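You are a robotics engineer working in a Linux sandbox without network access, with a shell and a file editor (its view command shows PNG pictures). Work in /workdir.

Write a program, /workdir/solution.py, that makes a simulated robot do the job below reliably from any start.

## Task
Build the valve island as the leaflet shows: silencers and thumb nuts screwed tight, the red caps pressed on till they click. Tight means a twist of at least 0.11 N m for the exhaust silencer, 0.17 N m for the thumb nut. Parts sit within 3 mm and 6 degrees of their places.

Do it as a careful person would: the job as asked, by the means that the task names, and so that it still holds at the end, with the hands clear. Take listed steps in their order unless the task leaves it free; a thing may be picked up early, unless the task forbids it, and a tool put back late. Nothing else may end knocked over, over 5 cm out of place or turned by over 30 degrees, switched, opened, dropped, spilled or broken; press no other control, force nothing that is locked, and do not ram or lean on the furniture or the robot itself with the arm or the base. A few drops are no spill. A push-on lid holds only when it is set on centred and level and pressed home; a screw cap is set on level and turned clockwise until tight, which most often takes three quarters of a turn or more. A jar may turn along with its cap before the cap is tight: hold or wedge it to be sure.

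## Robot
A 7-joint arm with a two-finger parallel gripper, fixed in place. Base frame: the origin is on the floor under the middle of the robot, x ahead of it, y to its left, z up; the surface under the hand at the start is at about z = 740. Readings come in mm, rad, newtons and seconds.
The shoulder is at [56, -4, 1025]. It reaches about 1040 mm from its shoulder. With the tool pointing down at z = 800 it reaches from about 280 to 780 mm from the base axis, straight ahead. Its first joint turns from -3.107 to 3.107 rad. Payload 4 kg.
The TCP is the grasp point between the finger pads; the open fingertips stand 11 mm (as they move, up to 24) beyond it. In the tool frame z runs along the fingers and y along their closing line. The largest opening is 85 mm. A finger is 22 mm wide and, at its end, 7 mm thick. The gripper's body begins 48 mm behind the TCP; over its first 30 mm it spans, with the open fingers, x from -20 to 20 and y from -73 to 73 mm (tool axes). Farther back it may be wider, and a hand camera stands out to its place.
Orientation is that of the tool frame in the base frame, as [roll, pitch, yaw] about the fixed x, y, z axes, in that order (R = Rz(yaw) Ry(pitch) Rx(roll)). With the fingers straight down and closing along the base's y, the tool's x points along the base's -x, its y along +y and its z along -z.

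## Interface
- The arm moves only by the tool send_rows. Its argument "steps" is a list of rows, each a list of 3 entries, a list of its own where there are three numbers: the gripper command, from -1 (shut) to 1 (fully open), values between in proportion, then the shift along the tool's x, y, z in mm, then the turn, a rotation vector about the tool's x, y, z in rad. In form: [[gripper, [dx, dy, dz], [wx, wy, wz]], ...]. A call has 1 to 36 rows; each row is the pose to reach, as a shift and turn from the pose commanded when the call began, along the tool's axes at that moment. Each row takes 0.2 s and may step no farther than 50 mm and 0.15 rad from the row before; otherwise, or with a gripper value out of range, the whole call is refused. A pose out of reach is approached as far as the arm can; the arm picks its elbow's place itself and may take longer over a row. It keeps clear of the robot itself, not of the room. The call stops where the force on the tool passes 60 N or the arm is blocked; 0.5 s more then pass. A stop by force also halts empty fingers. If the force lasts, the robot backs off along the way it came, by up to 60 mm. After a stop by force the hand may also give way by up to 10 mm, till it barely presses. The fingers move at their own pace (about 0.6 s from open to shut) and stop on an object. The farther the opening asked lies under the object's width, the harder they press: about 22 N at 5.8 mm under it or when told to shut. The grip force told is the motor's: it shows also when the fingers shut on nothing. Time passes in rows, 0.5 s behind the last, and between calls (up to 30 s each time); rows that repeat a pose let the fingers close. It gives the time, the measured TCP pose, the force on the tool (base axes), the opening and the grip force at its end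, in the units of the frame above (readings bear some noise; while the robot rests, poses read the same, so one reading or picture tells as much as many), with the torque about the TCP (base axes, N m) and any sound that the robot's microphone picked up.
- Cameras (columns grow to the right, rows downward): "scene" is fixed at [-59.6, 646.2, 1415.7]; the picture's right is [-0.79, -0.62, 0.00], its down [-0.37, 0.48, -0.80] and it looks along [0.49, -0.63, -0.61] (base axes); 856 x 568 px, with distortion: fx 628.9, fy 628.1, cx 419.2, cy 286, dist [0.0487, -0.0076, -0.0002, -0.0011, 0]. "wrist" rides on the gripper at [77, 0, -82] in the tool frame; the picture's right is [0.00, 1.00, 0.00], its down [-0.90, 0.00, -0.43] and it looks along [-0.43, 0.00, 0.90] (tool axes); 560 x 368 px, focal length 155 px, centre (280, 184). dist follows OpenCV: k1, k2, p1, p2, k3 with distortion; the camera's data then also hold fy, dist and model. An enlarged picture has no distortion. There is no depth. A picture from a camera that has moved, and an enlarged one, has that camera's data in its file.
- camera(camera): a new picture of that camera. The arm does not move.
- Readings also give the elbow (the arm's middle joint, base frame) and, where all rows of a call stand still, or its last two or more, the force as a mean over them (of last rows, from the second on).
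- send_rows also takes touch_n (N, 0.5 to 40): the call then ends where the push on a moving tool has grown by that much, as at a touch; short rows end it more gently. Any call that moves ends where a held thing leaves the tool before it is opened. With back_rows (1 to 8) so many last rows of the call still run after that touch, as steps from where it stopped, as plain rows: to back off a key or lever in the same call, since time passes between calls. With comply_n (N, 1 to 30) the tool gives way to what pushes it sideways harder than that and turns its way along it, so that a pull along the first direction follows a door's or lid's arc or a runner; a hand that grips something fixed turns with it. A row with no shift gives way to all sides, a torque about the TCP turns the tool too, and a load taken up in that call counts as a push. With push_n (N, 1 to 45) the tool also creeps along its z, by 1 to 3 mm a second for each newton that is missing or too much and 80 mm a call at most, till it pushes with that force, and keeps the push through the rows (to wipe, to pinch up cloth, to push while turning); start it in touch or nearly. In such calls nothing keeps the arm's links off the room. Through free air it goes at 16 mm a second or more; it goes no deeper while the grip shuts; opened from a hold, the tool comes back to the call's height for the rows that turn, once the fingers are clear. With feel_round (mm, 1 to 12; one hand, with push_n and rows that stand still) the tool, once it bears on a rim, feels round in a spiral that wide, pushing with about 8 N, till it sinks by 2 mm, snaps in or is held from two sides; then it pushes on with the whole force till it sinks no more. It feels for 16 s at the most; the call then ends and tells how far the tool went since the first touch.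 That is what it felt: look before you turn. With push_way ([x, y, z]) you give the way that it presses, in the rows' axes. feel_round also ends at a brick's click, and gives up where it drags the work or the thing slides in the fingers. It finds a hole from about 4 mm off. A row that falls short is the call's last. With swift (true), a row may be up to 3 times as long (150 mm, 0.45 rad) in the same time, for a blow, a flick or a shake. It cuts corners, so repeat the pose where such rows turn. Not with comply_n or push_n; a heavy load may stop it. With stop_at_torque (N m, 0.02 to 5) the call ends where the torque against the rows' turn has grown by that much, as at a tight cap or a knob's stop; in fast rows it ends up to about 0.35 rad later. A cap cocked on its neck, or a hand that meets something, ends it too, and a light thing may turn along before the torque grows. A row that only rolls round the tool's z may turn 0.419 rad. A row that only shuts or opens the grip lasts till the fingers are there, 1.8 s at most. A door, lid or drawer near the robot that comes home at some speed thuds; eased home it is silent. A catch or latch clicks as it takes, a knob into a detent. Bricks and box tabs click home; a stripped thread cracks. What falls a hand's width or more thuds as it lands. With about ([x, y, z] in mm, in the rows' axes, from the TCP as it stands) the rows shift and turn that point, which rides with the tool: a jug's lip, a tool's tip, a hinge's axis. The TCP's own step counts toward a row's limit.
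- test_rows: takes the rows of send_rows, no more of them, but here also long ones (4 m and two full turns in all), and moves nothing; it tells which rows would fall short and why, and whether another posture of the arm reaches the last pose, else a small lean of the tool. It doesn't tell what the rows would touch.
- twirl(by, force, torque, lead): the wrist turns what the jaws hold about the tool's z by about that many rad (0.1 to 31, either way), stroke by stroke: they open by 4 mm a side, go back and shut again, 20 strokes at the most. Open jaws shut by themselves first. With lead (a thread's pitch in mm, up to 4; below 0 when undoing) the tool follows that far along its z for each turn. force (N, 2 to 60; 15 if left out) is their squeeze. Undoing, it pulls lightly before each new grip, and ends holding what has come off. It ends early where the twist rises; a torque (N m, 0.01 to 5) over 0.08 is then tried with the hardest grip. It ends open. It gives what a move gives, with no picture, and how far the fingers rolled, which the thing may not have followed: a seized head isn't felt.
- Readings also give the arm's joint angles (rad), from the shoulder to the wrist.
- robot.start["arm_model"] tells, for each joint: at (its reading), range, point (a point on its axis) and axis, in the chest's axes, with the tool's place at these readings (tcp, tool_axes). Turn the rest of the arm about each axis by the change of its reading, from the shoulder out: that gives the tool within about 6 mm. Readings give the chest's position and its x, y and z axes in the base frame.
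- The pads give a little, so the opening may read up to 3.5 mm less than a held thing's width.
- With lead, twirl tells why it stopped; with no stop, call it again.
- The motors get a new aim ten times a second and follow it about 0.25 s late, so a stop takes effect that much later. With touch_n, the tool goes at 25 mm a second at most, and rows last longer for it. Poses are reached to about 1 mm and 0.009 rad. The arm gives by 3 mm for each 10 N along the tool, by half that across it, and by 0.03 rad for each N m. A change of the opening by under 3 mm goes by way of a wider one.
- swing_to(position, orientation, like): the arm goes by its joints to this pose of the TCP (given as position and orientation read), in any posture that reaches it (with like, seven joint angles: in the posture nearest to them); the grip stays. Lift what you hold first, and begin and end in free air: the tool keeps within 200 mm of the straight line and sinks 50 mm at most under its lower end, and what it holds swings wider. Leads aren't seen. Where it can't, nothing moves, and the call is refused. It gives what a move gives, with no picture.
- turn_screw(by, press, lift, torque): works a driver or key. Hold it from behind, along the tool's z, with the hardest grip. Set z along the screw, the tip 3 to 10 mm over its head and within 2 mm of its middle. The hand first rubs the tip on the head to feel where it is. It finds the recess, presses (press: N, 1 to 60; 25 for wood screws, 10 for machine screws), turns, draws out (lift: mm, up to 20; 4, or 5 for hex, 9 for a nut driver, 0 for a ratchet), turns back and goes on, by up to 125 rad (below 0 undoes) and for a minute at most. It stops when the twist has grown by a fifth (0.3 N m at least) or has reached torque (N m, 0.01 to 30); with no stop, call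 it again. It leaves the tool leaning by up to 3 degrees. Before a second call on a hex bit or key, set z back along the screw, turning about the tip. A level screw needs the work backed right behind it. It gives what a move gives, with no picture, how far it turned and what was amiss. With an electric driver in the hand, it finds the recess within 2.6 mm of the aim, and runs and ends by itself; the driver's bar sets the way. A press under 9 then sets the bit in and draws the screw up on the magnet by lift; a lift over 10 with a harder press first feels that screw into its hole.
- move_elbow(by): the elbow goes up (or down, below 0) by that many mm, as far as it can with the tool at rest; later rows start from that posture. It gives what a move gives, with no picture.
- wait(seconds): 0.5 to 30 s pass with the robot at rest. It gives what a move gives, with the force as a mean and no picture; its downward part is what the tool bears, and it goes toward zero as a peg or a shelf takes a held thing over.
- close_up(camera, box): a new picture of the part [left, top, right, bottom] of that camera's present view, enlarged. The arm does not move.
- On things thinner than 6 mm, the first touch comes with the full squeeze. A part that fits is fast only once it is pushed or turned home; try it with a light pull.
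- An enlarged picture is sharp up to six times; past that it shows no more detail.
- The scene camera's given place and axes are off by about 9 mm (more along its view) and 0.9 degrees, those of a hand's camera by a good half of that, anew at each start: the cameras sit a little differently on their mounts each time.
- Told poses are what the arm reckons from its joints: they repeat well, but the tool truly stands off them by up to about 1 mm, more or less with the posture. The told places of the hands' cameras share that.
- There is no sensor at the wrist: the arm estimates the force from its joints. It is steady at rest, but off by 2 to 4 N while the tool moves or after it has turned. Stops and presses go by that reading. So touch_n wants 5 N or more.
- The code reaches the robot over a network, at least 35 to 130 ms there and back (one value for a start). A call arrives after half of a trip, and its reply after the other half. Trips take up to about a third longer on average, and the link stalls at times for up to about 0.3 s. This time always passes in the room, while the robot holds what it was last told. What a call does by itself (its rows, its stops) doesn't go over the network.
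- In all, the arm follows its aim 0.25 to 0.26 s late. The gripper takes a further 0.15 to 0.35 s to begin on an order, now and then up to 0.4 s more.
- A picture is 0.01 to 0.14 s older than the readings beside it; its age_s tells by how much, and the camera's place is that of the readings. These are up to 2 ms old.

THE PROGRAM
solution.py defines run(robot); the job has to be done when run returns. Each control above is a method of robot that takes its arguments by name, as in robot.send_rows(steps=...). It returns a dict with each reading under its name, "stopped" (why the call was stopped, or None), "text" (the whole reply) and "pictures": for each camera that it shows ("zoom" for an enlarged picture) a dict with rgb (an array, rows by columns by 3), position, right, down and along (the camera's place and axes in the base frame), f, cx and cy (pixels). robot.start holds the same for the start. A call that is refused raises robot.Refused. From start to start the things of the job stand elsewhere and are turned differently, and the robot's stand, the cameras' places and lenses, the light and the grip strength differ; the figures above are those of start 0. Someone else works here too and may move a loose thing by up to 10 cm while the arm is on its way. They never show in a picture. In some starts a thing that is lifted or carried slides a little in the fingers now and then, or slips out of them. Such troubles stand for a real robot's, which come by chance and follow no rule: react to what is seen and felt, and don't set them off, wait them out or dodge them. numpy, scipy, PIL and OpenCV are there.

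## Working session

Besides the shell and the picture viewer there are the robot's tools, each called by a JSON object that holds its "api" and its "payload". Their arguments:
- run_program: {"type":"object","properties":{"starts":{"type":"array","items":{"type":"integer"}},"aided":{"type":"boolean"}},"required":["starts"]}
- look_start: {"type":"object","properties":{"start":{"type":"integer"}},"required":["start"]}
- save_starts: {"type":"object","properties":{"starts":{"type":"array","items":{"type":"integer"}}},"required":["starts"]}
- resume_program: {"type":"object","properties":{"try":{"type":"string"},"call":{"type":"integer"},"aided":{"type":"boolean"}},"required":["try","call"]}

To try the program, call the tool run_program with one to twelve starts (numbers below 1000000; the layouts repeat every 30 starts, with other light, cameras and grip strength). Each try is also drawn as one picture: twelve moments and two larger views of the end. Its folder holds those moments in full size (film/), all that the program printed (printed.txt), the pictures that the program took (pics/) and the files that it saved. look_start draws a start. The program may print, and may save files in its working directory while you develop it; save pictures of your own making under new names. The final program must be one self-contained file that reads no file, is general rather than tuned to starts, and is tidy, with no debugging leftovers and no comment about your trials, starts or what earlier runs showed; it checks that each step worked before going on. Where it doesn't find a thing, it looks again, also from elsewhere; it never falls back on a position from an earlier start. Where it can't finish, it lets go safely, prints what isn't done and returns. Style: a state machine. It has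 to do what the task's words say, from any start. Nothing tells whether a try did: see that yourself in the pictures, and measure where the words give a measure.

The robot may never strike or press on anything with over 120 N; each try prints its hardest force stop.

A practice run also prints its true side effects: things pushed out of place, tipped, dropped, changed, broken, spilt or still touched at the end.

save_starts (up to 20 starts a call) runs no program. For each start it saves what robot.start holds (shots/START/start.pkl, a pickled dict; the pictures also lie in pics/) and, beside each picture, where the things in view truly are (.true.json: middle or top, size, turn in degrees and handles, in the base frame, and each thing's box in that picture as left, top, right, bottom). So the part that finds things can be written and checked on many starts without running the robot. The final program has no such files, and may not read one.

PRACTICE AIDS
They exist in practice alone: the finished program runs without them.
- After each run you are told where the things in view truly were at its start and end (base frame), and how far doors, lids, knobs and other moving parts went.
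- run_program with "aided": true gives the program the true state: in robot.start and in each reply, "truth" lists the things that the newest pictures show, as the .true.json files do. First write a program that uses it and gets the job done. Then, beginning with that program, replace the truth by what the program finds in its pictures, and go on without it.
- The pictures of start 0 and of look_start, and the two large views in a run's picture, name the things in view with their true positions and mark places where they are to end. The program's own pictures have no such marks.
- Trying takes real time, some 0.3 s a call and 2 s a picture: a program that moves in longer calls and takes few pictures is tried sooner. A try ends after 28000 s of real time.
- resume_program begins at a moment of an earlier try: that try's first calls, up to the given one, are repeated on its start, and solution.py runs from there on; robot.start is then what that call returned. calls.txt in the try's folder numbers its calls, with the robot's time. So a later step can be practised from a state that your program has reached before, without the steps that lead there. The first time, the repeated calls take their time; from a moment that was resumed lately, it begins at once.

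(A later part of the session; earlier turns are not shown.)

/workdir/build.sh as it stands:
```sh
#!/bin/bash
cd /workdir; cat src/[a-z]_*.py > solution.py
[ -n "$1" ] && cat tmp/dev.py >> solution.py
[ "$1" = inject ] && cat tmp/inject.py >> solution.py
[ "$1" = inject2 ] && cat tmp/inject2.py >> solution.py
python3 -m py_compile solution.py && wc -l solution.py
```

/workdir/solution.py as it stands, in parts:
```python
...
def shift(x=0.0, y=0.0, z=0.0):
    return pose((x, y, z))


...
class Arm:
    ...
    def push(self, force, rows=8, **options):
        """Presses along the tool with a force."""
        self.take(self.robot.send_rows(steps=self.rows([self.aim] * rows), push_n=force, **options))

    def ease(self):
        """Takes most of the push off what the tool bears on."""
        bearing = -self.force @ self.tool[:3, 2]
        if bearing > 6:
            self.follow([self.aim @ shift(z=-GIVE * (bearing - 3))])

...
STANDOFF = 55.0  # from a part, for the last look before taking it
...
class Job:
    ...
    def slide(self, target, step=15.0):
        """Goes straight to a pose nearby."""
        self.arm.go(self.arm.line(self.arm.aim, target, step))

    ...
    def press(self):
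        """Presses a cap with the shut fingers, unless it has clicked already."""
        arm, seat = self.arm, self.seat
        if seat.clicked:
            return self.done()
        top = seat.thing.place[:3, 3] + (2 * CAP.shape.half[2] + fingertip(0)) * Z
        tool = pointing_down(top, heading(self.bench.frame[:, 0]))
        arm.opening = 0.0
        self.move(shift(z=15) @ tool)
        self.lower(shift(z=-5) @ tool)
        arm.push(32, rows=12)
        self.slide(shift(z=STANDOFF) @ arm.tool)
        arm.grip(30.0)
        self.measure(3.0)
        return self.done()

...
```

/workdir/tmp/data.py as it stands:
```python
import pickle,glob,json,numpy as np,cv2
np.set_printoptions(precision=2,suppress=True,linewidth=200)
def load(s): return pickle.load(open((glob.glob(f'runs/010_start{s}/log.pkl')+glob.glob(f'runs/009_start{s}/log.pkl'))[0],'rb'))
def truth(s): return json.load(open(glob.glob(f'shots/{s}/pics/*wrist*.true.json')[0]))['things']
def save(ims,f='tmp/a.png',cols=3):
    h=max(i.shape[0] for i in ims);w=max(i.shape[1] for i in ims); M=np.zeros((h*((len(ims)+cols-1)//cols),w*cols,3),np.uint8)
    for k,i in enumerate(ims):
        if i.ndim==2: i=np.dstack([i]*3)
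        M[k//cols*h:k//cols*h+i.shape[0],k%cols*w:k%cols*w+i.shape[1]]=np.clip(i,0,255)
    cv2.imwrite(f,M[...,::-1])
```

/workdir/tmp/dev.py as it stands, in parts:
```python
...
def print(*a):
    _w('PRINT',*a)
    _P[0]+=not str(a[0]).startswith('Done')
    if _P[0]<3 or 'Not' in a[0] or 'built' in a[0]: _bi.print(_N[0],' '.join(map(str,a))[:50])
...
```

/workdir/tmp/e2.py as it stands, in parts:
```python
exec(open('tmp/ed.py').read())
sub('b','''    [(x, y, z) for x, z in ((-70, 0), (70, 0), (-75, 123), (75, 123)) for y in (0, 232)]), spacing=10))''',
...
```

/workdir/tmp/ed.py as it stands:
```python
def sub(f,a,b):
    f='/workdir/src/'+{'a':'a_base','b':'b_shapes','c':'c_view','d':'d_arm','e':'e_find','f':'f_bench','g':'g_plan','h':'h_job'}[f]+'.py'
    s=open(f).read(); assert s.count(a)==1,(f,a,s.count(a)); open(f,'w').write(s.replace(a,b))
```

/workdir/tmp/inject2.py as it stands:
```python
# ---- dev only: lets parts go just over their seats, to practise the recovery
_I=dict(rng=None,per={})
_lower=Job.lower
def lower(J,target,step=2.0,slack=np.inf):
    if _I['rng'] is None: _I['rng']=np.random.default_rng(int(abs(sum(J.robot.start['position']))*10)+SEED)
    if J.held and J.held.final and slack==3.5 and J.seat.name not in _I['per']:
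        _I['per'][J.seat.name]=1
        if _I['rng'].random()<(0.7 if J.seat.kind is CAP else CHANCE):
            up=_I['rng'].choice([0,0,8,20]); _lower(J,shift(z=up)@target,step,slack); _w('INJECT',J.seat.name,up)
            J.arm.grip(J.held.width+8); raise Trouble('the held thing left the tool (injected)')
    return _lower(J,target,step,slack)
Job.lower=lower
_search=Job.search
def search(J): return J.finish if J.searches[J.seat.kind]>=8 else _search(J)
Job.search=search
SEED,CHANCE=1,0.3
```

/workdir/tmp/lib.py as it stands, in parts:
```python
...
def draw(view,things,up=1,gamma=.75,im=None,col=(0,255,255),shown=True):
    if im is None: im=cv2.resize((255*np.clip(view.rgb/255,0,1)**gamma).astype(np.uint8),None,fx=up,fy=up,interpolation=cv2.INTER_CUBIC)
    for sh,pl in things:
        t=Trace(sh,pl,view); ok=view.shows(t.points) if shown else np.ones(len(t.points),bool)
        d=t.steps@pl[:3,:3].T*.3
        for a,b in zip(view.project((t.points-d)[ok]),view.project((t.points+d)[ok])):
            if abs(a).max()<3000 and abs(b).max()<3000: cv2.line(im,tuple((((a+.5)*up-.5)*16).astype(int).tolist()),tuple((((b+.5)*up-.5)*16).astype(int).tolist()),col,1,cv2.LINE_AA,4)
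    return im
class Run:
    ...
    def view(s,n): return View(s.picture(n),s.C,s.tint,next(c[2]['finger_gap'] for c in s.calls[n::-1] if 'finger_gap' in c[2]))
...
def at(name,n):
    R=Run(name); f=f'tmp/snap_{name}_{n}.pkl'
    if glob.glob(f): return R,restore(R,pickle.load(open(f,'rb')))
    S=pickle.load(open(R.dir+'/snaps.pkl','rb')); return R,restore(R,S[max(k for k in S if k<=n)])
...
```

View /workdir/runs/019_start66/film.png

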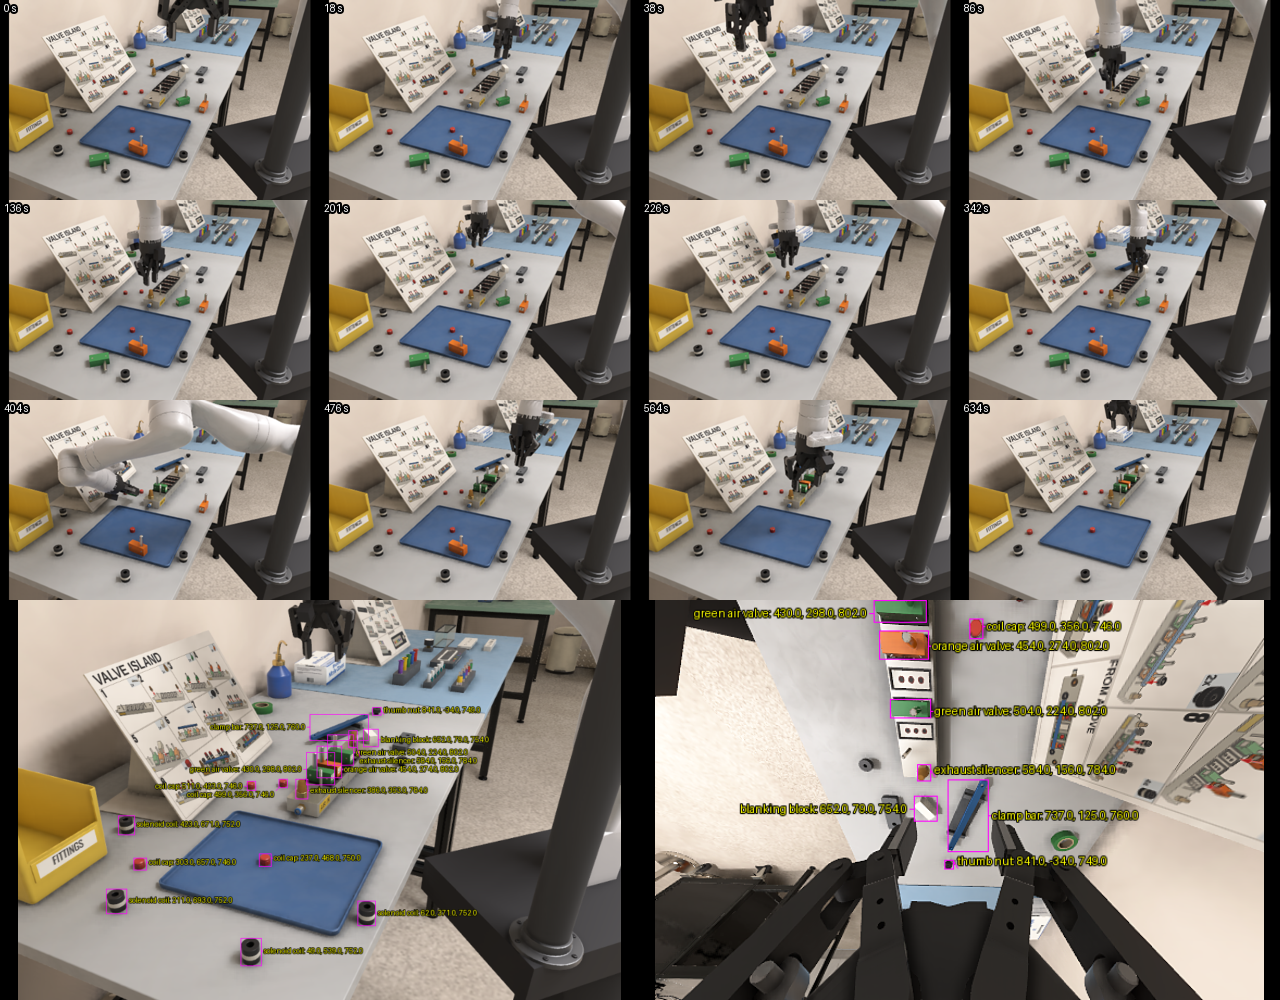

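```bash
cd /workdir; cat > tmp/q.py <<'E'
exec(open('tmp/lib.py').read())
R,J=at('019_start66',187)
ims=[draw(R.view(n),[]) for n in (177,189,191,193,195,197)]
save(ims,cols=2)
print(ims[0].shape)
E
OMP_NUM_THREADS=1 python3 tmp/q.py; cat src/g_plan*
```

```text
(368, 560, 3)
# ---------------------------------------------------------------- grasps

# Where the pads take a part: the height on its axis and how far the fingertips go past it.
BOX_BITES = [(17, 7), (14, 3), (10, 0)]
BITES = {SILENCER: [(15, 2.5), (13, 0.5)], NUT: [(13, 4), (11.5, 0.5)], COIL: [(16, 4), (12, 0.5)],
         CAP: [(9, 3), (9, 1.3), (6.5, -0.5)], BAR: [(4, 2), (5, 0)],
         GREEN: BOX_BITES, ORANGE: BOX_BITES, BLOCK: BOX_BITES}
TILTS = np.radians([0] + [s * tilt for tilt in (7, 15, 25, 35, 45, 55, 62) for s in (1, -1)])
# The (aside, cant) of grasps: plain ones first, then those for a part in a corner or far away.
STYLES = [[(0, 0)],
          [(5, 0), (-5, 0), (0, 0.15), (0, -0.15)],
          [(8, 0), (-8, 0), (0, 0.3), (0, -0.3)]]
LEAST_GAP = 1.2
RELEASE = 8.0
SWING_HEIGHT = 200.0


class Grasp:
    """A way to hold a part, and the pose to which it is then taken.

    The pads may come aside from its middle, or at a cant that their squeeze takes out."""

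    def __init__(self, part, axis, approach, bite, aside=0.0, cant=0.0):
        height, depth = bite
        self.part, self.width = part, np.ptp(part.shape.corners @ axis)
        tips = pose(height * Z + depth * approach, np.c_[np.cross(axis, approach), axis, approach])
        back = shift(aside, 0, -fingertip(self.width))
        self.hold, self.take = tips @ back, tips @ turn(cant * X) @ back
        self.opening = self.goal = None
        self.seeming = np.eye(4)  # where the camera sees the held part, against where it is
        self.final = False

    @property
    def tool(self):
        return self.part.place @ self.take


def closing_axes(part):
    """The lines, in a part's frame, along which the pads can lie flat against it."""
    up = part.place[2, :3]
    if not part.kind.round:
        axes = [axis for axis in (Y, X, Z) if abs(axis @ up) < 0.5
                and np.ptp(part.shape.corners @ axis) < 60]
    elif abs(up[2]) > 0.95:
        axes = [rot(angle * Z) @ X for angle in np.arange(12) * np.pi / 12]
    else:
        axes = [unit(np.cross(Z, up))] + [Z] * int(abs(up[2]) < 0.3)
    return [sign * axis for axis in axes for sign in (1, -1)]


class Planner:
    """Chooses grasps, set-down places and ways that keep the hand off everything."""

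    def __init__(self, arm, bench):
        self.arm, self.bench = arm, bench
        self.tried = []  # tool poses of earlier picks, which are not readily taken again

    def crowding(self, tool, gaps, part=None):
        """A cost for the hand being near things at these openings; infinite if it touches."""
        cost = 0.0
        for gap in gaps:
            hand = hand_shape(round(gap))
            room = self.bench.clearances(hand, tool, but=part)
            if min(room.min(), hand.heights(tool)[0] - self.bench.level) < LEAST_GAP:
                return np.inf
            cost = max(cost, np.sum(ramp(room, 7, 0) ** 2))
        return cost

    def pick_cost(self, grasp):
        """A cost for taking a part so; it also sets how wide the fingers come."""
        tool, part = grasp.tool, grasp.part
        if not self.arm.enters(tool):
            return np.inf
        costs = {}
        for spare, extra in ((13, 0.0), (7, 0.25)):
            opening = grasp.width + spare
            if gap_between(hand_shape(round(opening)), tool, part.shape, part.place) > LEAST_GAP:
                costs[opening] = extra + self.crowding(tool, (opening, grasp.width), part)
                if costs[opening] < 0.25:
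                    break
        grasp.opening = min(costs, key=costs.get, default=None)
        cost = costs.get(grasp.opening, np.inf) + 0.5 * sum(
            norm((tool - other)[:3, 3]) < 3 and norm(rotvec(inverse(tool) @ other)) < 0.1
            for other in self.tried)
        for back in (25, 50):
            if cost < np.inf:
                cost += 0.2 * self.crowding(tool @ shift(z=-back), (grasp.opening,), part)
        return cost

    def turning(self, tool):
        """A small cost for turning the hand from where it is, and far round."""
        return (0.08 * abs(self.arm.spin(tool) - self.arm.spin(self.arm.aim))
                + 0.06 * abs(self.arm.spin(tool)))

    def seat_for(self, grasp, seat):
        """The cheapest (cost, pose) of a held part on its seat; round ones may be turned."""
        kind = grasp.part.kind
        turns = [turn(k * np.pi / 12 * Z) for k in range(24)] if kind.round else [
            twin for twin in kind.twins if twin[2, 2] > 0]
        options = []
        for goal in (seat @ change for change in turns):
            tool = goal @ grasp.hold
            if self.arm.reaches(tool):
                options.append((0.1 * abs(self.arm.spin(tool)), goal))
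        best = (np.inf, None)
        for cost, goal in sorted(options, key=lambda option: option[0]):
            if cost < best[0]:
                cost += self.crowding(goal @ grasp.hold, (grasp.width + RELEASE,), grasp.part)
                best = min(best, (cost, goal), key=lambda option: option[0])
        return best

    def direct(self, part, seat):
        """A grasp from straight above that can take a standing part to its seat, or None."""
        if not part.upright:
            return None
        grasps = [(0.3 * k, Grasp(part, axis, -Z, bite))
                  for k, bite in enumerate(BITES[part.kind][:1 + (part.kind is CAP)])
                  for axis in closing_axes(part) if part.kind.round or abs(axis[1]) > 0.9]
        best = (np.inf, None)
        for cost, grasp in sorted(((cost + self.turning(grasp.tool), grasp)
                                   for cost, grasp in grasps), key=lambda option: option[0]):
            if cost < best[0]:
                cost += self.pick_cost(grasp)
            if cost < best[0]:
                _, grasp.goal = self.seat_for(grasp, seat)
                grasp.final = True
                best = best if grasp.goal is None else (cost, grasp)
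        return best[1]

    def free_spots(self, part):
        """Points of open bench within easy reach, the handiest first."""
        spots = [self.bench.at(x, y) for x in range(-200, 440, 30)
                 for y in (-160, -125, -90, 90, 125, 160)]
        spots = [spot for spot in spots if 300 < norm(self.arm.outward(spot)) < 680]
        room = np.min([thing.shape.distance(apply(inverse(thing.place), np.add(spots, 5 * Z)))
                       for thing in self.bench.things(but=part)], axis=0)
        ways = norm(np.subtract(spots, part.middle)) + norm(np.subtract(spots, self.bench.at(0, 0)))
        return [spots[k] for k in np.argsort(ways - 8 * np.minimum(room, 70)) if room[k] > 40]

    def ways_to_lie(self, grasp):
        """The (cost, orientation) in which a held part can be set down, best upright."""
        part, axis = grasp.part, grasp.hold[:3, 1]
        ups = [(rest @ twin)[2, :3] for rest in part.kind.rests for twin in part.kind.twins]
        if part.kind.round:
            level = unit(np.cross(Z, axis) if abs(axis[2]) < 0.5 else part.place[2, :3] * (1, 1, 0))
            ups = [up[2] * Z + sign * norm(up[:2]) * level for up in ups for sign in (1, -1)]
        ups = [up for up in ups if abs(up @ axis) < 0.1]
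        if part.kind is BAR and abs(axis[2]) > 0.9:  # held on edge: let go at a lean, it falls flat
            ups = [rot(lean * X) @ np.round(part.place[2, :3]) for lean in (-0.62, 0.62)]
        for up in ups:
            standing = Thing(part.kind, turn(bend(up, Z))).place[2, 2]
            place = pose(rotation=part.place[:3, :3] @ rot(bend(up, part.place[2, :3])))
            tilt = np.arccos(np.clip(-(place @ grasp.hold)[2, 2], -1, 1))
            if tilt < 1.15:
                yield tilt ** 2 + (0 if standing > 0.95 else 6 - 3 * standing), place

    def set_down_for(self, grasp, orientation, spots):
        """The cheapest (cost, pose) on the bench for a held part in an orientation."""
        shape = grasp.part.shape
        base = pose(-apply(orientation, shape.middle) * (1, 1, 0)
                    - shape.heights(orientation)[0] * Z) @ orientation
        lowest, _ = hand_shape(round(grasp.width)).heights(base @ grasp.hold)
        fall = max(LEAST_GAP + 0.5 - lowest, 0)
        if fall > (0.5 if grasp.part.kind in (SILENCER, NUT) else 5) or not len(spots):
            return np.inf, None
        holds = [grasp.hold]
        if abs(base[2, 2]) < 0.9:  # the hand must then lean over the top end, to stand it up
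            top = heading(base[:, 2])
            tool = pointing_down(apply(base, shape.middle), top, 0.8 * rot(top * Z) @ Y)
            holds.append(inverse(base) @ tool @ shift(z=-15))
        turned = np.array([shift(z=fall) @ turn(k * np.pi / 8 * Z) @ base for k in range(16)])
        goals = (np.array([pose(spot) for spot in spots])[:, None] @ turned).reshape(-1, 4, 4)
        costs = 0.1 * (np.arange(len(goals)) // 16) + np.max(
            [np.where(self.arm.enters(tools), abs(self.arm.spin(tools)), np.inf)
             + 3 * awkward(self.arm.posture(tools))
             for tools in (goals @ hold for hold in holds)], axis=0)
        for k in np.argsort(costs)[:80]:
            if costs[k] < np.inf and all(self.free(grasp, goals[k], 15, hold) for hold in holds):
                return 0.1 * fall, goals[k]
        return np.inf, None

    def free(self, grasp, goal, room, hold):
        """Whether a part has room at a goal, with the hand at a hold on it."""
        hand = hand_shape(round(grasp.width + 14))
        return (self.bench.clearances(grasp.part.shape, goal, but=grasp.part).min() > room
                and self.bench.clearances(hand, goal @ hold, but=grasp.part).min() > room / 2)

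    def lay_down(self, grasp, spots):
        """The cheapest (cost, pose) on the bench for a part as it is held."""
        for cost, lie in sorted(self.ways_to_lie(grasp), key=lambda option: option[0]):
            extra, goal = self.set_down_for(grasp, lie, spots)
            if goal is not None:
                return cost + extra, goal
        return np.inf, None

    def grasps(self, part, styles):
        """The (cost, grasp) of all the grasps of a part that are within reach."""
        down = -part.place[2, :3]
        for axis, tilt, (k, bite), style in product(closing_axes(part), TILTS,
                                                    enumerate(BITES[part.kind]), styles):
            approach = rot(tilt * axis) @ unit(down - axis * (down @ axis))
            if abs(axis[2]) > 0.9:
                bite = (part.shape.middle[2], bite[1])
            grasp = Grasp(part, axis, approach, bite, *style)
            if self.arm.reaches(grasp.tool):
                yield tilt ** 2 + 0.3 * abs(tilt) + 0.15 * k + self.turning(grasp.tool), grasp

    def restage(self, part):
        """A grasp that sets a part down in the open, upright if it can be, or None."""
        spots = self.free_spots(part)
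        for styles in STYLES:
            options = [(cost + extra, grasp, lie) for cost, grasp in self.grasps(part, styles)
                       for extra, lie in self.ways_to_lie(grasp)]
            best, picks = (np.inf, None), {}
            for cost, grasp, lie in sorted(options, key=lambda option: option[0]):
                if cost < best[0]:
                    if grasp not in picks:
                        picks[grasp] = self.pick_cost(grasp)
                    cost += picks[grasp]
                if cost < best[0]:
                    extra, goal = self.set_down_for(grasp, lie, spots)
                    if cost + extra < best[0]:
                        best, grasp.goal = (cost + extra, grasp), goal
            if best[1]:
                return best[1]
        return None

    # ways

    def sight(self, eye, point, yaw):
        """A tool pose with the camera as near as it can be to eye, and point in its picture."""
        level = pointing_down((0, 0, 0), yaw)
        inward = -unit(self.arm.outward(point))
        pulls = (0, 20, -20, 40, -40, -80, *range(60, 520, 20))
        for rise, pull in product((0, 40, 100, 200), pulls):
            place = eye + rise * Z + pull * inward
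            tool = turn(bend(level[:3, :3] @ unit(Z - 0.2 * X), unit(point - place))) @ level
            tool[:3, 3] = place - tool[:3, :3] @ CAMERA_MOUNT[:3, 3]
            if self.arm.reaches(tool) and self.room(tool, FULL_GAP, None) > 20:
                return tool
        raise Trouble("no place to look from")

    def above(self, point, height, yaw=None):
        """A tool pose that looks down on a point."""
        yaw = heading(self.arm.outward(point)) if yaw is None else yaw
        return self.sight(point + height * (Z + 0.2 * rot(yaw * Z)[:, 0]), point, yaw)

    def bodies(self, tool, gap, held):
        yield hand_shape(round(gap)), tool
        if held:
            yield held.part.shape, tool @ inverse(held.hold)

    def room(self, tool, gap, held):
        return min(self.bench.clearances(*body).min() for body in self.bodies(tool, gap, held))

    def raised(self, tool, gap, held, height, backwards):
        """The tool lifted, straight up or along its own axis, till all is above a height."""
        lowest = min(shape.heights(place)[0] for shape, place in self.bodies(tool, gap, held))
        way = -tool[:3, 2] if backwards else Z
        return pose(way / way[2] * max(self.bench.level + height - lowest, 0)) @ tool

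    def swing_ends(self, tool, held):
        """A leaning pose raised into free air, and the pose there that points straight down."""
        leaning = self.raised(tool, FULL_GAP, held, SWING_HEIGHT, False)
        point = leaning[:3, 3]
        spin = np.clip(self.arm.posture(leaning)[6], -2, 2)
        return leaning, pointing_down(point, heading(self.arm.outward(point)) + spin)

    def way(self, target, held):
        """Poses that lead up, over all things, and down to a target."""
        arm, gap = self.arm, held.width if held else max(self.arm.gap, self.arm.opening)

        def open_above(low, high):
            least = min(self.room(low, gap, held), 3) - 0.5
            return all(self.room(tool, gap, held) > least for tool in arm.line(low, high, 10))

        for strict, height, backwards in product((1, 0), (80, 112, 150, 210, 290), (True, False)):
            up, over = (self.raised(tool, gap, held, height, backwards)
                        for tool in (arm.aim, target))
            if strict and not (all(arm.reaches(high) or not arm.reaches(low)
                                   for low, high in ((arm.aim, up), (target, over)))
                               and open_above(target, over)):
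                continue
            if open_above(arm.aim, up) and all(self.room(tool, gap, held) > 9
                                               for tool in arm.sweep(up, over, finer=3)):
                rise = arm.line(arm.aim, up, 25) + [up] if up[2, 3] > arm.aim[2, 3] + 8 else []
                sink = [over] + arm.line(over, target, 25) if over[2, 3] > target[2, 3] + 1 else []
                return rise + arm.sweep(up if rise else arm.aim, over if sink else target) + sink
        raise Trouble("no free way")
```

View /workdir/tmp/a.png

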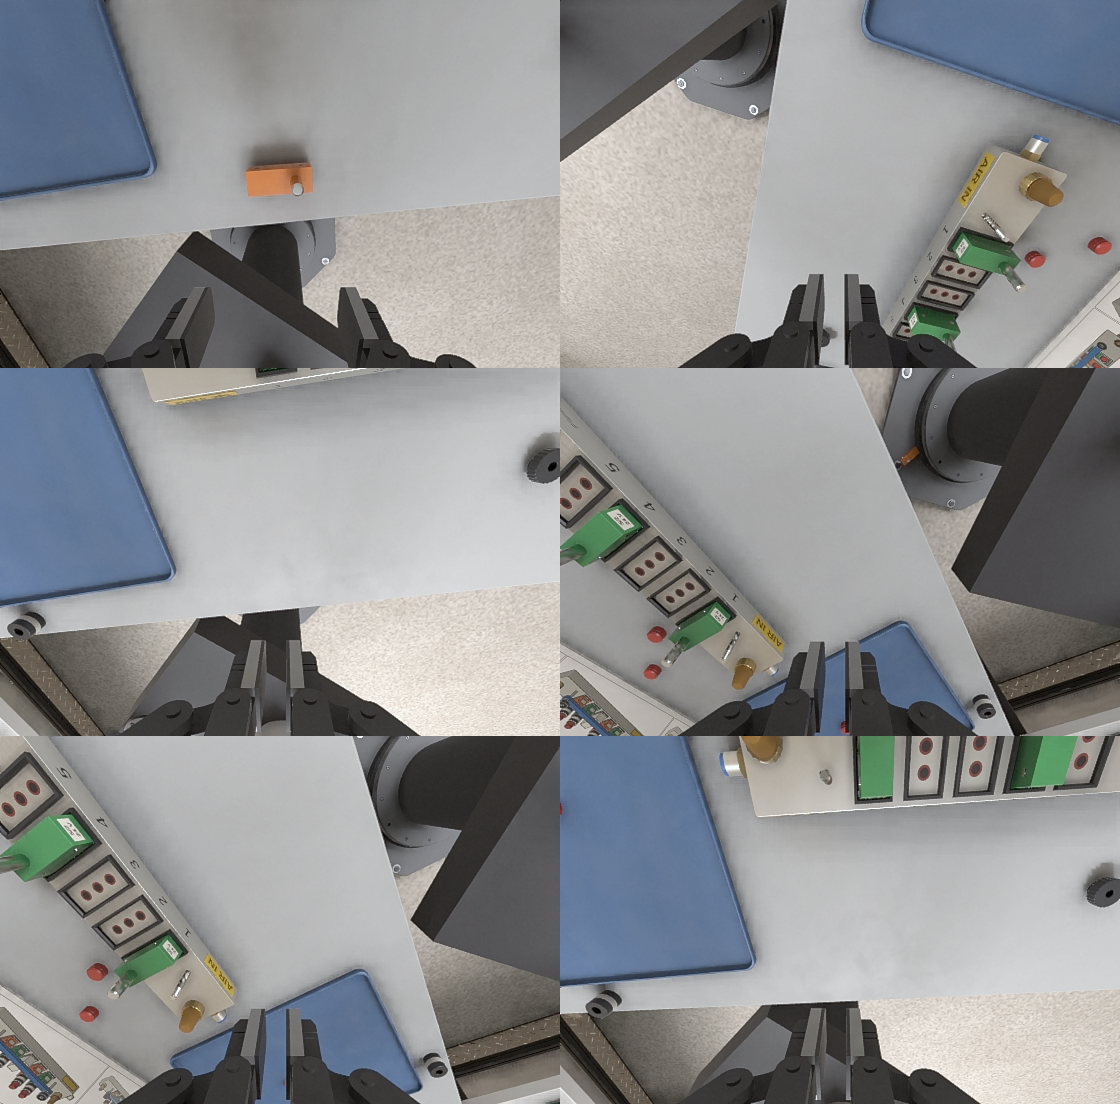

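```bash
cd /workdir; for f in runs/0*/trace.txt; do grep -H -E '^ +#.*held thing left' $f | sed -E 's/runs\/([^/]*)\/trace.txt: */\1 /; s/ F \[.*//; s/send_//' ; done | cut -c1-90 | awk '{printf "%s ; ", $0} END {print ""}' | sed -E 's/ t[0-9]+ / /g; s/, /,/g; s/ gap [0-9.]+//g; s/  +/ /g' | cut -c1-5000; cat src/f_bench*
```

```text
012_start3 #42 16 [176.9,5.7,85.4] ; 014_start11 #178 19 [-203.6,-157.4,111.5] ; 014_start11 #215 27 [26.0,119.8,25.7] ; 014_start6 #122 23 [-78.7,-70.7,79.5] ; 014_start6 #303 19 [212.4,109.0,80.7] ; 015_start11 #163 18 [-301.4,-32.6,112.9] ; 015_start13 #361 9 [250.5,125.4,74.8] ; 015_start13 #551 9 [250.0,126.2,74.8] ; 017_start14 #177 20 [98.2,76.5,110.5] ; 017_start15 #317 11 [-5.7,-118.4,169.7] ; 017_start15 #351 10 [18.3,-80.4,80.4] ; 018_start14 #104 28 [-283.7,80.9,111.8] ; 018_start14 #172 23 [-7.5,-155.1,80.2] ; 018_start14 #188 31 [59.3,-126.0,71.9] ; 018_start14 #295 18 [220.7,91.6,108.4] ; 018_start15 #394 13 [-97.8,86.0,89.9] ; 018_start32 #81 32 [194.4,-85.2,75.9] ; 018_start32 #552 1 [35.3,13.3,125.8] ; 019_start66 #185 19 [-83.9,-153.8,80.2] ; 
# ---------------------------------------------------------------- the bench

WORK_AREA = np.array([(-610, -235), (590, 440)])  # searched, about the manifold


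class Bench:
    """What is known to be on the bench."""

    def __init__(self, frame):
        self.frame = frame  # on the manifold, with y away from the robot
        self.manifold = Thing(MANIFOLD, frame)
        self.scenery, self.fitted, self.loose = [], [], []

    @property
    def level(self):
        return self.frame[2, 3] - MANIFOLD_HEIGHT

    def things(self, but=None):
        return [thing for thing in (self.manifold, *self.scenery, *self.fitted, *self.loose)
                if thing is not but]

    def parts(self, kind):
        return [thing for thing in self.loose if thing.kind is kind]

    def at(self, x, y, z=0.0):
        """A point given along and across the manifold, and above the bench."""
        return apply(self.frame, (x, y, z - MANIFOLD_HEIGHT))

    def covers(self, point, margin=0):
        local = apply(inverse(self.frame), point)[:2]
        return np.all(local > WORK_AREA[0] - margin) and np.all(local < WORK_AREA[1] + margin)

    def floor(self, point):
        """The height of the bench or of the tray's floor under a point."""
        return self.level + TRAY_FLOOR * any(
            thing.kind is TRAY and np.all(abs(apply(inverse(thing.place), point)[:2]) < (117, 142))
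            for thing in self.scenery)

    def screens(self, but=None):
        """The things whose outlines are known well enough to tell what they hide."""
        return [thing for thing in self.things(but) if thing.kind not in (TRAY, *STRAYS.values())]

    def screened(self, views, point, but=None):
        """The views that show a point, each behind the things that may hide it."""
        near = [thing for thing in self.screens(but)
                if norm(thing.middle - point) < thing.shape.radius + 150]
        return [view.behind(near) for view in views if view.shows(point[None])[0]]

    def find_scenery(self, views):
        """Finds the tray, the bin and the leaflet; True if all are known."""
        yaws = heading(self.frame[:, 0]) + np.radians(np.arange(-24, 25, 4))
        for kind in (LEAFLET, TRAY, BIN):
            if not any(thing.kind is kind for thing in self.scenery):
                if kind is LEAFLET:
                    points = [self.at(x, y) for x in (-180, 0, 180) for y in (200, 300)]
                else:
                    points = [point for view in views for _, point in blobs(
                        view, self.at(0, 100, 10), 800, {kind.colour: 50}, step=12.0)[:2]
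                        if self.covers(point)]
                looks = TRAY_OUTLINE if kind is TRAY else kind
                behind = [view.behind(self.screens()) for view in views]
                thing = find_large(looks, behind, points, yaws, self.level)
                self.scenery += [Thing(kind, thing.place, thing.mark)] if thing else []
        return len(self.scenery) == 3

    def update(self, view, middle, reach):
        """Checks the loose things about a point against a view, and adds new ones."""
        for thing in list(self.loose):
            if (norm(thing.middle[:2] - middle[:2]) < reach and thing.kind is not REST
                    and thing in self.loose):
                self.check(thing, [view])
        self.discover(view, middle, reach)

    def discover(self, view, middle, reach):
        """Adds the things that a view shows about a point."""
        plane = np.r_[middle[:2], self.level + TRAY_FLOOR + 1]
        for colour, point in blobs(view.behind(self.screens()), plane, reach, BLOB_SIZES):
            if self.covers(point, 30) and view.behind(self.screens()).shows(point[None])[0]:
                self.explain(colour, point, view)

    def check(self, thing, views, afresh=False):
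        """Follows a thing that a view shows well; asks again what it is, if that is in doubt."""
        views = self.screened(views, thing.middle, but=thing)
        if not views or views[0].shows(apply(thing.place, thing.shape.points[::5])).mean() < 0.7:
            return
        seen = thing if thing.kind in STRAYS.values() else settle(thing.kind, thing.place, views)
        if afresh or seen.mark < SURE_MARK:
            other = self.identify(thing.kind.colour, thing.middle, views)
            seen = other if other and other.mark > seen.mark + 0.03 else seen
        if seen.kind is thing.kind and seen.mark > 0.5 and norm(seen.middle - thing.middle) < 1.5:
            seen.mark = max(seen.mark, min(thing.mark, GOOD_MARK + 0.01))  # shade blurs its edges
        self.loose.remove(thing)
        if seen.mark > GOOD_MARK and seen.kind is thing.kind:
            thing.place, thing.mark = seen.place, seen.mark
            self.add(thing)
        elif seen.mark > GOOD_MARK:
            self.add(seen)

    def identify(self, colour, point, views):
        floors = [self.floor(point)] + [self.level + BAR_REST] * (colour == BAR.colour)
        return identify(views, point, [kind for kind in (*PARTS, HOLDER) if kind.colour == colour],
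                        floors)

    def explain(self, colour, point, view):
        """Adds the thing that a blob is, if it is one."""
        views, floor = self.screened([view], point), self.floor(point)
        thing = self.identify(colour, point, views) if views else None
        if thing and thing.mark > GOOD_MARK:
            self.add(thing)
        elif colour in STRAYS and (colour != BAR.colour or floor == self.level):
            x, y, _ = view.on_level(point, floor + 12)
            if self.clearances(STRAYS[colour].shape, shift(x, y, floor + 10)).min() > 0:
                self.add(Thing(STRAYS[colour], shift(x, y, floor), 0.0))

    def find_askew(self, kind, views, middle):
        """Looks about a point for a part that leans on something or lies on top of it."""
        alike = [thing for thing in self.screens() if thing.kind.colour == kind.colour]
        for point in clumps([view.behind(alike) for view in views], kind.colour, middle):
            near = self.screened(views, point)
            if len(near) > 1 and self.covers(point):
                for thing in identify_askew(near, point, kind):
                    if thing.mark > GOOD_MARK and self.add(thing):
                        return

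    def add(self, thing):
        """Notes a thing, unless a surer one takes up the same room; True if it did."""
        clashes = [other for other in self.things() if other.kind not in (REST, TRAY, LEAFLET, BIN)
                   and gap_between(thing.shape, thing.place, other.shape, other.place)
                   < -2 - POCKET_DEPTH * (other.kind is MANIFOLD)]
        if self.covers(thing.middle) and all(
                other in self.loose and other.mark < thing.mark for other in clashes):
            self.loose = [other for other in self.loose if other not in clashes] + [thing]
            if thing.kind is BAR and abs(thing.place[2, 3] - self.level - BAR_REST) < 3:
                self.add_rest(Thing(REST, shift(z=-BAR_REST) @ thing.place))
        return thing in self.loose

    def add_rest(self, rest):
        """Notes the rest under the bar, unless it is known to be elsewhere."""
        if all(norm(known.middle - rest.middle) < 8 for known in self.parts(REST)):
            self.loose = [rest] + [
                other for other in self.loose if other.kind is BAR or other.kind is not REST
                and gap_between(rest.shape, rest.place, other.shape, other.place) > -4]

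    def intruders(self):
        """The loose parts that lie on the manifold or rise over it close by."""
        return [thing for thing in self.loose if thing.kind in PARTS
                and thing.shape.heights(thing.place)[1] > self.frame[2, 3]
                and gap_between(thing.shape, thing.place, MANIFOLD.shape, self.manifold.place)
                < 20 + 60 * (thing.middle[2] > self.frame[2, 3] + 10)]

    def clearances(self, shape, place, but=None):
        """How far a shape at a pose stays from each thing that is near it."""
        middle = apply(place, shape.middle)
        low = shape.heights(place)[0]
        return np.array([gap_between(shape, place, thing.shape, thing.place)
                         for thing in self.things(but)
                         if norm(thing.middle - middle) < thing.shape.radius + shape.radius + 30
                         and thing.shape.heights(thing.place)[1] > low - 30] + [30.0])


def gap_between(first, first_place, second, second_place):
    """The gap between two shapes, up to 30 mm; below 0 if they overlap."""
    gap, relative = 30.0, inverse(first_place) @ second_place
    for shape, other, change in ((first, second, relative), (second, first, inverse(relative))):
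        points = apply(change, other.points)
        points = points[np.all(abs(points - shape.middle) < shape.half + gap, axis=1)]
        gap = min(gap, shape.distance(points).min()) if len(points) else gap
    return gap
```

```bash
cd /workdir; cat > tmp/e.py <<'E'
exec(open('tmp/ed.py').read())
sub('h','''        arm.push(32, rows=12)
        self.slide(shift(z=STANDOFF) @ arm.tool)
''','''        arm.push(25)
        arm.ease()
        self.slide(shift(z=STANDOFF) @ arm.aim)
''')
E
python3 tmp/e.py; sed -i 's/^SEED,CHANCE=.*/SEED,CHANCE=2,0.3/' tmp/inject2.py; ./build.sh inject2; grep -n "def press" -A20 solution.py | head -24
```

```text
2271 solution.py
2125:    def press(self):
2126-        """Presses a cap with the shut fingers, unless it has clicked already."""
2127-        arm, seat = self.arm, self.seat
2128-        if seat.clicked:
2129-            return self.done()
2130-        top = seat.thing.place[:3, 3] + (2 * CAP.shape.half[2] + fingertip(0)) * Z
2131-        tool = pointing_down(top, heading(self.bench.frame[:, 0]))
2132-        arm.opening = 0.0
2133-        self.move(shift(z=15) @ tool)
2134-        self.lower(shift(z=-5) @ tool)
2135-        arm.push(25)
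2136-        arm.ease()
2137-        self.slide(shift(z=STANDOFF) @ arm.aim)
2138-        arm.grip(30.0)
2139-        self.measure(3.0)
2140-        return self.done()
2141-
2142-    # the end, and troubles
2143-
2144-    def audit(self):
2145-        """Checks once more that the parts which hold the others on are all in place."""
```

{"api": "run_program", "payload": {"starts": [90,93,96,97,99,109], "aided": true}}

```text
start 90: the program ran to its end; ended at 1871 s after 825 calls; force stops 0; side effects: none; picture: runs/020_start90/film.png
truly, at the start (base frame, mm): green air valve middle [286.0, 63.0, 771.0], turned 58.0 degrees; solenoid coil middle [583.0, 130.0, 756.0], turned 28.0 degrees; green air valve middle [533.0, 179.0, 775.0], turned -114.0 degrees; solenoid coil middle [552.0, 409.0, 752.0], turned -54.0 degrees; orange air valve middle [412.0, 207.0, 775.0], turned 79.0 degrees; solenoid coil middle [582.0, 14.0, 752.0], turned 86.0 degrees; orange air valve middle [355.0, -7.0, 771.0], turned -43.0 degrees; solenoid coil middle [326.0, 382.0, 752.0], turned -115.0 degrees; blanking block middle [392.0, -499.0, 754.0], turned 6.0 degrees; clamp bar middle [508.0, -410.0, 760.0], turned -59.0 degrees; coil cap middle [611.0, 202.0, 750.0], turned -82.0 degrees; coil cap middle [610.0, 249.0, 750.0], turned 105.0 degrees; coil cap middle [759.0, 137.0, 746.0], turned 176.0 degrees; coil cap middle [627.0, 383.0, 746.0], turned -83.0 degrees; exhaust silencer middle [618.0, -243.0, 761.0], turned -159.0 degrees; thumb nut middle [482.0, -617.0, 749.0], turned -120.0 degrees
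truly, at the end (base frame, mm): green air valve middle [464.0, -43.0, 802.0], turned -90.0 degrees; solenoid coil middle [477.0, -79.0, 811.0], turned -47.0 degrees; green air valve middle [464.0, -149.0, 802.0], turned -90.0 degrees; solenoid coil middle [476.0, -184.0, 811.0], turned -46.0 degrees; orange air valve middle [464.0, -183.0, 802.0], turned -90.0 degrees; solenoid coil middle [477.0, -44.0, 811.0], turned 41.0 degrees; orange air valve middle [464.0, -79.0, 802.0], turned -90.0 degrees; solenoid coil middle [477.0, -149.0, 811.0], turned 65.0 degrees; blanking block middle [464.0, -113.0, 785.0], turned -90.0 degrees; clamp bar middle [450.0, -114.0, 803.0], turned -90.0 degrees; coil cap middle [477.0, -43.0, 831.0], turned -97.0 degrees; coil cap middle [477.0, -79.0, 831.0], turned 44.0 degrees; coil cap middle [477.0, -149.0, 831.0], turned 110.0 degrees; coil cap middle [458.0, -194.0, 816.0], turned 119.0 degrees; exhaust silencer middle [472.0, -253.0, 784.0], turned -170.0 degrees; thumb nut middle [450.0, -214.0, 816.0], turned -35.0 degrees
167 insert: the held thing left the tool (injected)
189 check: the green valve in pocket 4 is not in its p
825 Not done: red cap on valve 5

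start 93: the program ran to its end; ended at 1474 s after 663 calls; force stops 0; side effects: none; picture: runs/020_start93/film.png
truly, at the start (base frame, mm): green air valve middle [173.0, 602.0, 775.0], turned -64.0 degrees; solenoid coil middle [123.0, 731.0, 752.0], turned -96.0 degrees; green air valve middle [143.0, 327.0, 771.0], turned 100.0 degrees; solenoid coil middle [383.0, 683.0, 752.0], turned -57.0 degrees; orange air valve middle [231.0, 242.0, 771.0], turned 157.0 degrees; solenoid coil middle [421.0, 428.0, 752.0], turned -121.0 degrees; orange air valve middle [558.0, 362.0, 771.0], turned -145.0 degrees; solenoid coil middle [283.0, 340.0, 752.0], turned 175.0 degrees; blanking block middle [655.0, 335.0, 754.0], turned -160.0 degrees; clamp bar middle [710.0, 49.0, 760.0], turned -60.0 degrees; coil cap middle [41.0, 507.0, 750.0], turned 75.0 degrees; coil cap middle [159.0, 487.0, 750.0], turned -32.0 degrees; coil cap middle [117.0, 585.0, 750.0], turned -58.0 degrees; coil cap middle [38.0, 568.0, 746.0], turned -135.0 degrees; exhaust silencer middle [583.0, 141.0, 761.0], turned -179.0 degrees; thumb nut middle [360.0, 211.0, 749.0], turned 21.0 degrees
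truly, at the end (base frame, mm): green air valve middle [469.0, 260.0, 802.0], turned -45.0 degrees; solenoid coil middle [478.0, 269.0, 811.0], turned 58.0 degrees; green air valve middle [395.0, 333.0, 802.0], turned -45.0 degrees; solenoid coil middle [429.0, 318.0, 811.0], turned 159.0 degrees; orange air valve middle [494.0, 235.0, 802.0], turned -45.0 degrees; solenoid coil middle [405.0, 343.0, 811.0], turned -167.0 degrees; orange air valve middle [419.0, 309.0, 802.0], turned -45.0 degrees; solenoid coil middle [504.0, 244.0, 811.0], turned -81.0 degrees; blanking block middle [444.0, 284.0, 785.0], turned 135.0 degrees; clamp bar middle [434.0, 274.0, 803.0], turned 135.0 degrees; coil cap middle [478.0, 269.0, 831.0], turned 35.0 degrees; coil cap middle [404.0, 343.0, 831.0], turned -53.0 degrees; coil cap middle [429.0, 318.0, 831.0], turned -162.0 degrees; coil cap middle [503.0, 244.0, 831.0], turned 105.0 degrees; exhaust silencer middle [351.0, 389.0, 784.0], turned -134.0 degrees; thumb nut middle [363.0, 346.0, 816.0], turned -32.0 degrees
122 insert: the held thing left the tool (injected)
418 carry: stopped in row 9: the held thing left the t
663 The valve island is built.

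start 96: the program ran to its end; ended at 211 s after 129 calls; force stops 0; side effects: none; picture: runs/020_start96/film.png
truly, at the start (base frame, mm): green air valve middle [349.0, 235.0, 771.0], turned -170.0 degrees; solenoid coil middle [49.0, 539.0, 752.0], turned -62.0 degrees; green air valve middle [118.0, 592.0, 750.0], turned 0.0 degrees; solenoid coil middle [62.0, 371.0, 752.0], turned 121.0 degrees; orange air valve middle [135.0, 480.0, 775.0], turned 128.0 degrees; solenoid coil middle [211.0, 693.0, 752.0], turned -166.0 degrees; orange air valve middle [283.0, 181.0, 771.0], turned -137.0 degrees; solenoid coil middle [423.0, 671.0, 752.0], turned 10.0 degrees; blanking block middle [652.0, 79.0, 754.0], turned 83.0 degrees; clamp bar middle [737.0, 125.0, 760.0], turned -63.0 degrees; coil cap middle [511.0, 423.0, 746.0], turned -82.0 degrees; coil cap middle [499.0, 356.0, 746.0], turned -105.0 degrees; coil cap middle [303.0, 657.0, 746.0], turned -129.0 degrees; coil cap middle [237.0, 468.0, 750.0], turned -166.0 degrees; exhaust silencer middle [648.0, 247.0, 761.0], turned 38.0 degrees; thumb nut middle [841.0, -34.0, 749.0], turned 134.0 degrees
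truly, at the end (base frame, mm): green air valve middle [349.0, 235.0, 771.0], turned -170.0 degrees; solenoid coil middle [49.0, 539.0, 752.0], turned -62.0 degrees; green air valve middle [118.0, 592.0, 750.0], turned 0.0 degrees; solenoid coil middle [62.0, 371.0, 752.0], turned 121.0 degrees; orange air valve middle [135.0, 480.0, 775.0], turned 128.0 degrees; solenoid coil middle [211.0, 693.0, 752.0], turned -166.0 degrees; orange air valve middle [283.0, 181.0, 771.0], turned -137.0 degrees; solenoid coil middle [423.0, 671.0, 752.0], turned 10.0 degrees; blanking block middle [652.0, 79.0, 754.0], turned 83.0 degrees; clamp bar middle [737.0, 125.0, 760.0], turned -63.0 degrees; coil cap middle [511.0, 423.0, 746.0], turned -82.0 degrees; coil cap middle [499.0, 356.0, 746.0], turned -105.0 degrees; coil cap middle [303.0, 657.0, 746.0], turned -129.0 degrees; coil cap middle [237.0, 468.0, 750.0], turned -166.0 degrees; exhaust silencer middle [648.0, 247.0, 761.0], turned 38.0 degrees; thumb nut middle [841.0, -34.0, 749.0], turned 134.0 degrees
11 calibrate: the arm fell short
22 calibrate: the arm fell short
129 Not done: silencer in port 1, silencer in port 2,

start 97: the program ran to its end; ended at 1322 s after 586 calls; force stops 0; side effects: none; picture: runs/020_start97/film.png
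truly, at the start (base frame, mm): green air valve middle [246.0, 511.0, 775.0], turned 43.0 degrees; solenoid coil middle [571.0, 505.0, 752.0], turned 124.0 degrees; green air valve middle [297.0, 365.0, 771.0], turned 109.0 degrees; solenoid coil middle [223.0, 441.0, 756.0], turned -105.0 degrees; orange air valve middle [253.0, 304.0, 771.0], turned -78.0 degrees; solenoid coil middle [269.0, 665.0, 756.0], turned 145.0 degrees; orange air valve middle [86.0, 652.0, 771.0], turned -57.0 degrees; solenoid coil middle [612.0, 281.0, 752.0], turned 39.0 degrees; blanking block middle [666.0, 274.0, 754.0], turned -41.0 degrees; clamp bar middle [782.0, 119.0, 760.0], turned -33.0 degrees; coil cap middle [225.0, 600.0, 750.0], turned 3.0 degrees; coil cap middle [152.0, 385.0, 746.0], turned 13.0 degrees; coil cap middle [384.0, 312.0, 746.0], turned 147.0 degrees; coil cap middle [106.0, 532.0, 750.0], turned -122.0 degrees; exhaust silencer middle [486.0, 175.0, 761.0], turned -143.0 degrees; thumb nut middle [523.0, 425.0, 749.0], turned -108.0 degrees
truly, at the end (base frame, mm): green air valve middle [504.0, 295.0, 802.0], turned -45.0 degrees; solenoid coil middle [439.0, 379.0, 811.0], turned 70.0 degrees; green air valve middle [430.0, 369.0, 802.0], turned -45.0 degrees; solenoid coil middle [514.0, 304.0, 811.0], turned -180.0 degrees; orange air valve middle [455.0, 345.0, 802.0], turned -45.0 degrees; solenoid coil middle [538.0, 280.0, 811.0], turned 175.0 degrees; orange air valve middle [529.0, 270.0, 802.0], turned -45.0 degrees; solenoid coil middle [464.0, 354.0, 811.0], turned -6.0 degrees; blanking block middle [480.0, 320.0, 785.0], turned -45.0 degrees; clamp bar middle [470.0, 310.0, 803.0], turned -45.0 degrees; coil cap middle [513.0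, 304.0, 831.0], turned -27.0 degrees; coil cap middle [464.0, 354.0, 831.0], turned -76.0 degrees; coil cap middle [439.0, 378.0, 831.0], turned 135.0 degrees; coil cap middle [538.0, 280.0, 831.0], turned 162.0 degrees; exhaust silencer middle [386.0, 424.0, 784.0], turned -100.0 degrees; thumb nut middle [398.0, 381.0, 816.0], turned 163.0 degrees
51 insert: the held thing left the tool (injected)
105 insert: the held thing left the tool (injected)
586 The valve island is built.

start 99: the program ran to its end; ended at 1335 s after 576 calls; force stops 0; side effects: none; picture: runs/020_start99/film.png
truly, at the start (base frame, mm): green air valve middle [610.0, 39.0, 771.0], turned -60.0 degrees; solenoid coil middle [570.0, 231.0, 756.0], turned 120.0 degrees; green air valve middle [395.0, 45.0, 771.0], turned -5.0 degrees; solenoid coil middle [598.0, 415.0, 756.0], turned -44.0 degrees; orange air valve middle [376.0, 511.0, 771.0], turned 69.0 degrees; solenoid coil middle [340.0, 56.0, 752.0], turned -109.0 degrees; orange air valve middle [679.0, 52.0, 771.0], turned 131.0 degrees; solenoid coil middle [402.0, -106.0, 752.0], turned 150.0 degrees; blanking block middle [328.0, -160.0, 754.0], turned -2.0 degrees; clamp bar middle [702.0, -285.0, 760.0], turned -94.0 degrees; coil cap middle [700.0, 320.0, 746.0], turned 20.0 degrees; coil cap middle [413.0, 99.0, 746.0], turned 95.0 degrees; coil cap middle [600.0, 494.0, 746.0], turned 175.0 degrees; coil cap middle [407.0, 326.0, 750.0], turned -176.0 degrees; exhaust silencer middle [587.0, -213.0, 761.0], turned -30.0 degrees; thumb nut middle [499.0, -449.0, 749.0], turned 138.0 degrees
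truly, at the end (base frame, mm): green air valve middle [515.0, 57.0, 802.0], turned -90.0 degrees; solenoid coil middle [528.0, 57.0, 811.0], turned -16.0 degrees; green air valve middle [515.0, -48.0, 802.0], turned -90.0 degrees; solenoid coil middle [528.0, -83.0, 811.0], turned -32.0 degrees; orange air valve middle [515.0, -83.0, 802.0], turned -90.0 degrees; solenoid coil middle [528.0, -48.0, 811.0], turned -169.0 degrees; orange air valve middle [515.0, 22.0, 802.0], turned -90.0 degrees; solenoid coil middle [528.0, 22.0, 811.0], turned -135.0 degrees; blanking block middle [515.0, -13.0, 785.0], turned -90.0 degrees; clamp bar middle [501.0, -13.0, 803.0], turned -90.0 degrees; coil cap middle [528.0, -48.0, 831.0], turned -10.0 degrees; coil cap middle [528.0, 57.0, 831.0], turned 124.0 degrees; coil cap middle [528.0, -83.0, 831.0], turned 69.0 degrees; coil cap middle [528.0, 22.0, 831.0], turned -127.0 degrees; exhaust silencer middle [523.0, 127.0, 784.0], turned 2.0 degrees; thumb nut middle [501.0, -114.0, 816.0], turned 174.0 degrees
79 insert: the held thing left the tool (injected)
147 insert: the held thing left the tool (injected)
576 The valve island is built.

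start 109: the program ran to its end; ended at 1567 s after 722 calls; force stops 0; side effects: none; picture: runs/020_start109/film.png
truly, at the start (base frame, mm): green air valve middle [287.0, 182.0, 771.0], turned 101.0 degrees; solenoid coil middle [536.0, 187.0, 756.0], turned 22.0 degrees; green air valve middle [507.0, 426.0, 771.0], turned -25.0 degrees; solenoid coil middle [270.0, 320.0, 752.0], turned -86.0 degrees; orange air valve middle [444.0, 191.0, 775.0], turned -78.0 degrees; solenoid coil middle [561.0, 315.0, 756.0], turned 24.0 degrees; orange air valve middle [303.0, 14.0, 771.0], turned 82.0 degrees; solenoid coil middle [357.0, 238.0, 756.0], turned -117.0 degrees; blanking block middle [310.0, -189.0, 754.0], turned -91.0 degrees; clamp bar middle [594.0, -417.0, 760.0], turned -94.0 degrees; coil cap middle [555.0, 402.0, 746.0], turned -70.0 degrees; coil cap middle [646.0, 276.0, 746.0], turned -129.0 degrees; coil cap middle [593.0, 244.0, 750.0], turned 80.0 degrees; coil cap middle [368.0, 140.0, 750.0], turned -53.0 degrees; exhaust silencer middle [316.0, -147.0, 761.0], turned -115.0 degrees; thumb nut middle [534.0, -262.0, 749.0], turned 159.0 degrees
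truly, at the end (base frame, mm): green air valve middle [465.0, -43.0, 802.0], turned -90.0 degrees; solenoid coil middle [478.0, -43.0, 811.0], turned -37.0 degrees; green air valve middle [465.0, -148.0, 802.0], turned -90.0 degrees; solenoid coil middle [479.0, -183.0, 811.0], turned 124.0 degrees; orange air valve middle [465.0, -183.0, 802.0], turned -90.0 degrees; solenoid coil middle [478.0, -148.0, 811.0], turned -54.0 degrees; orange air valve middle [465.0, -78.0, 802.0], turned -90.0 degrees; solenoid coil middle [478.0, -78.0, 811.0], turned 138.0 degrees; blanking block middle [465.0, -113.0, 785.0], turned -90.0 degrees; clamp bar middle [451.0, -113.0, 803.0], turned -90.0 degrees; coil cap middle [478.0, -148.0, 831.0], turned -119.0 degrees; coil cap middle [478.0, -78.0, 831.0], turned 97.0 degrees; coil cap middle [478.0, -183.0, 831.0], turned 165.0 degrees; coil cap middle [478.0, -43.0, 831.0], turned -143.0 degrees; exhaust silencer middle [473.0, 27.0, 784.0], turned -46.0 degrees; thumb nut middle [451.0, -12.0, 816.0], turned 101.0 degrees
91 insert: the held thing left the tool (injected)
133 insert: the held thing left the tool (injected)
722 The valve island is built.
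```

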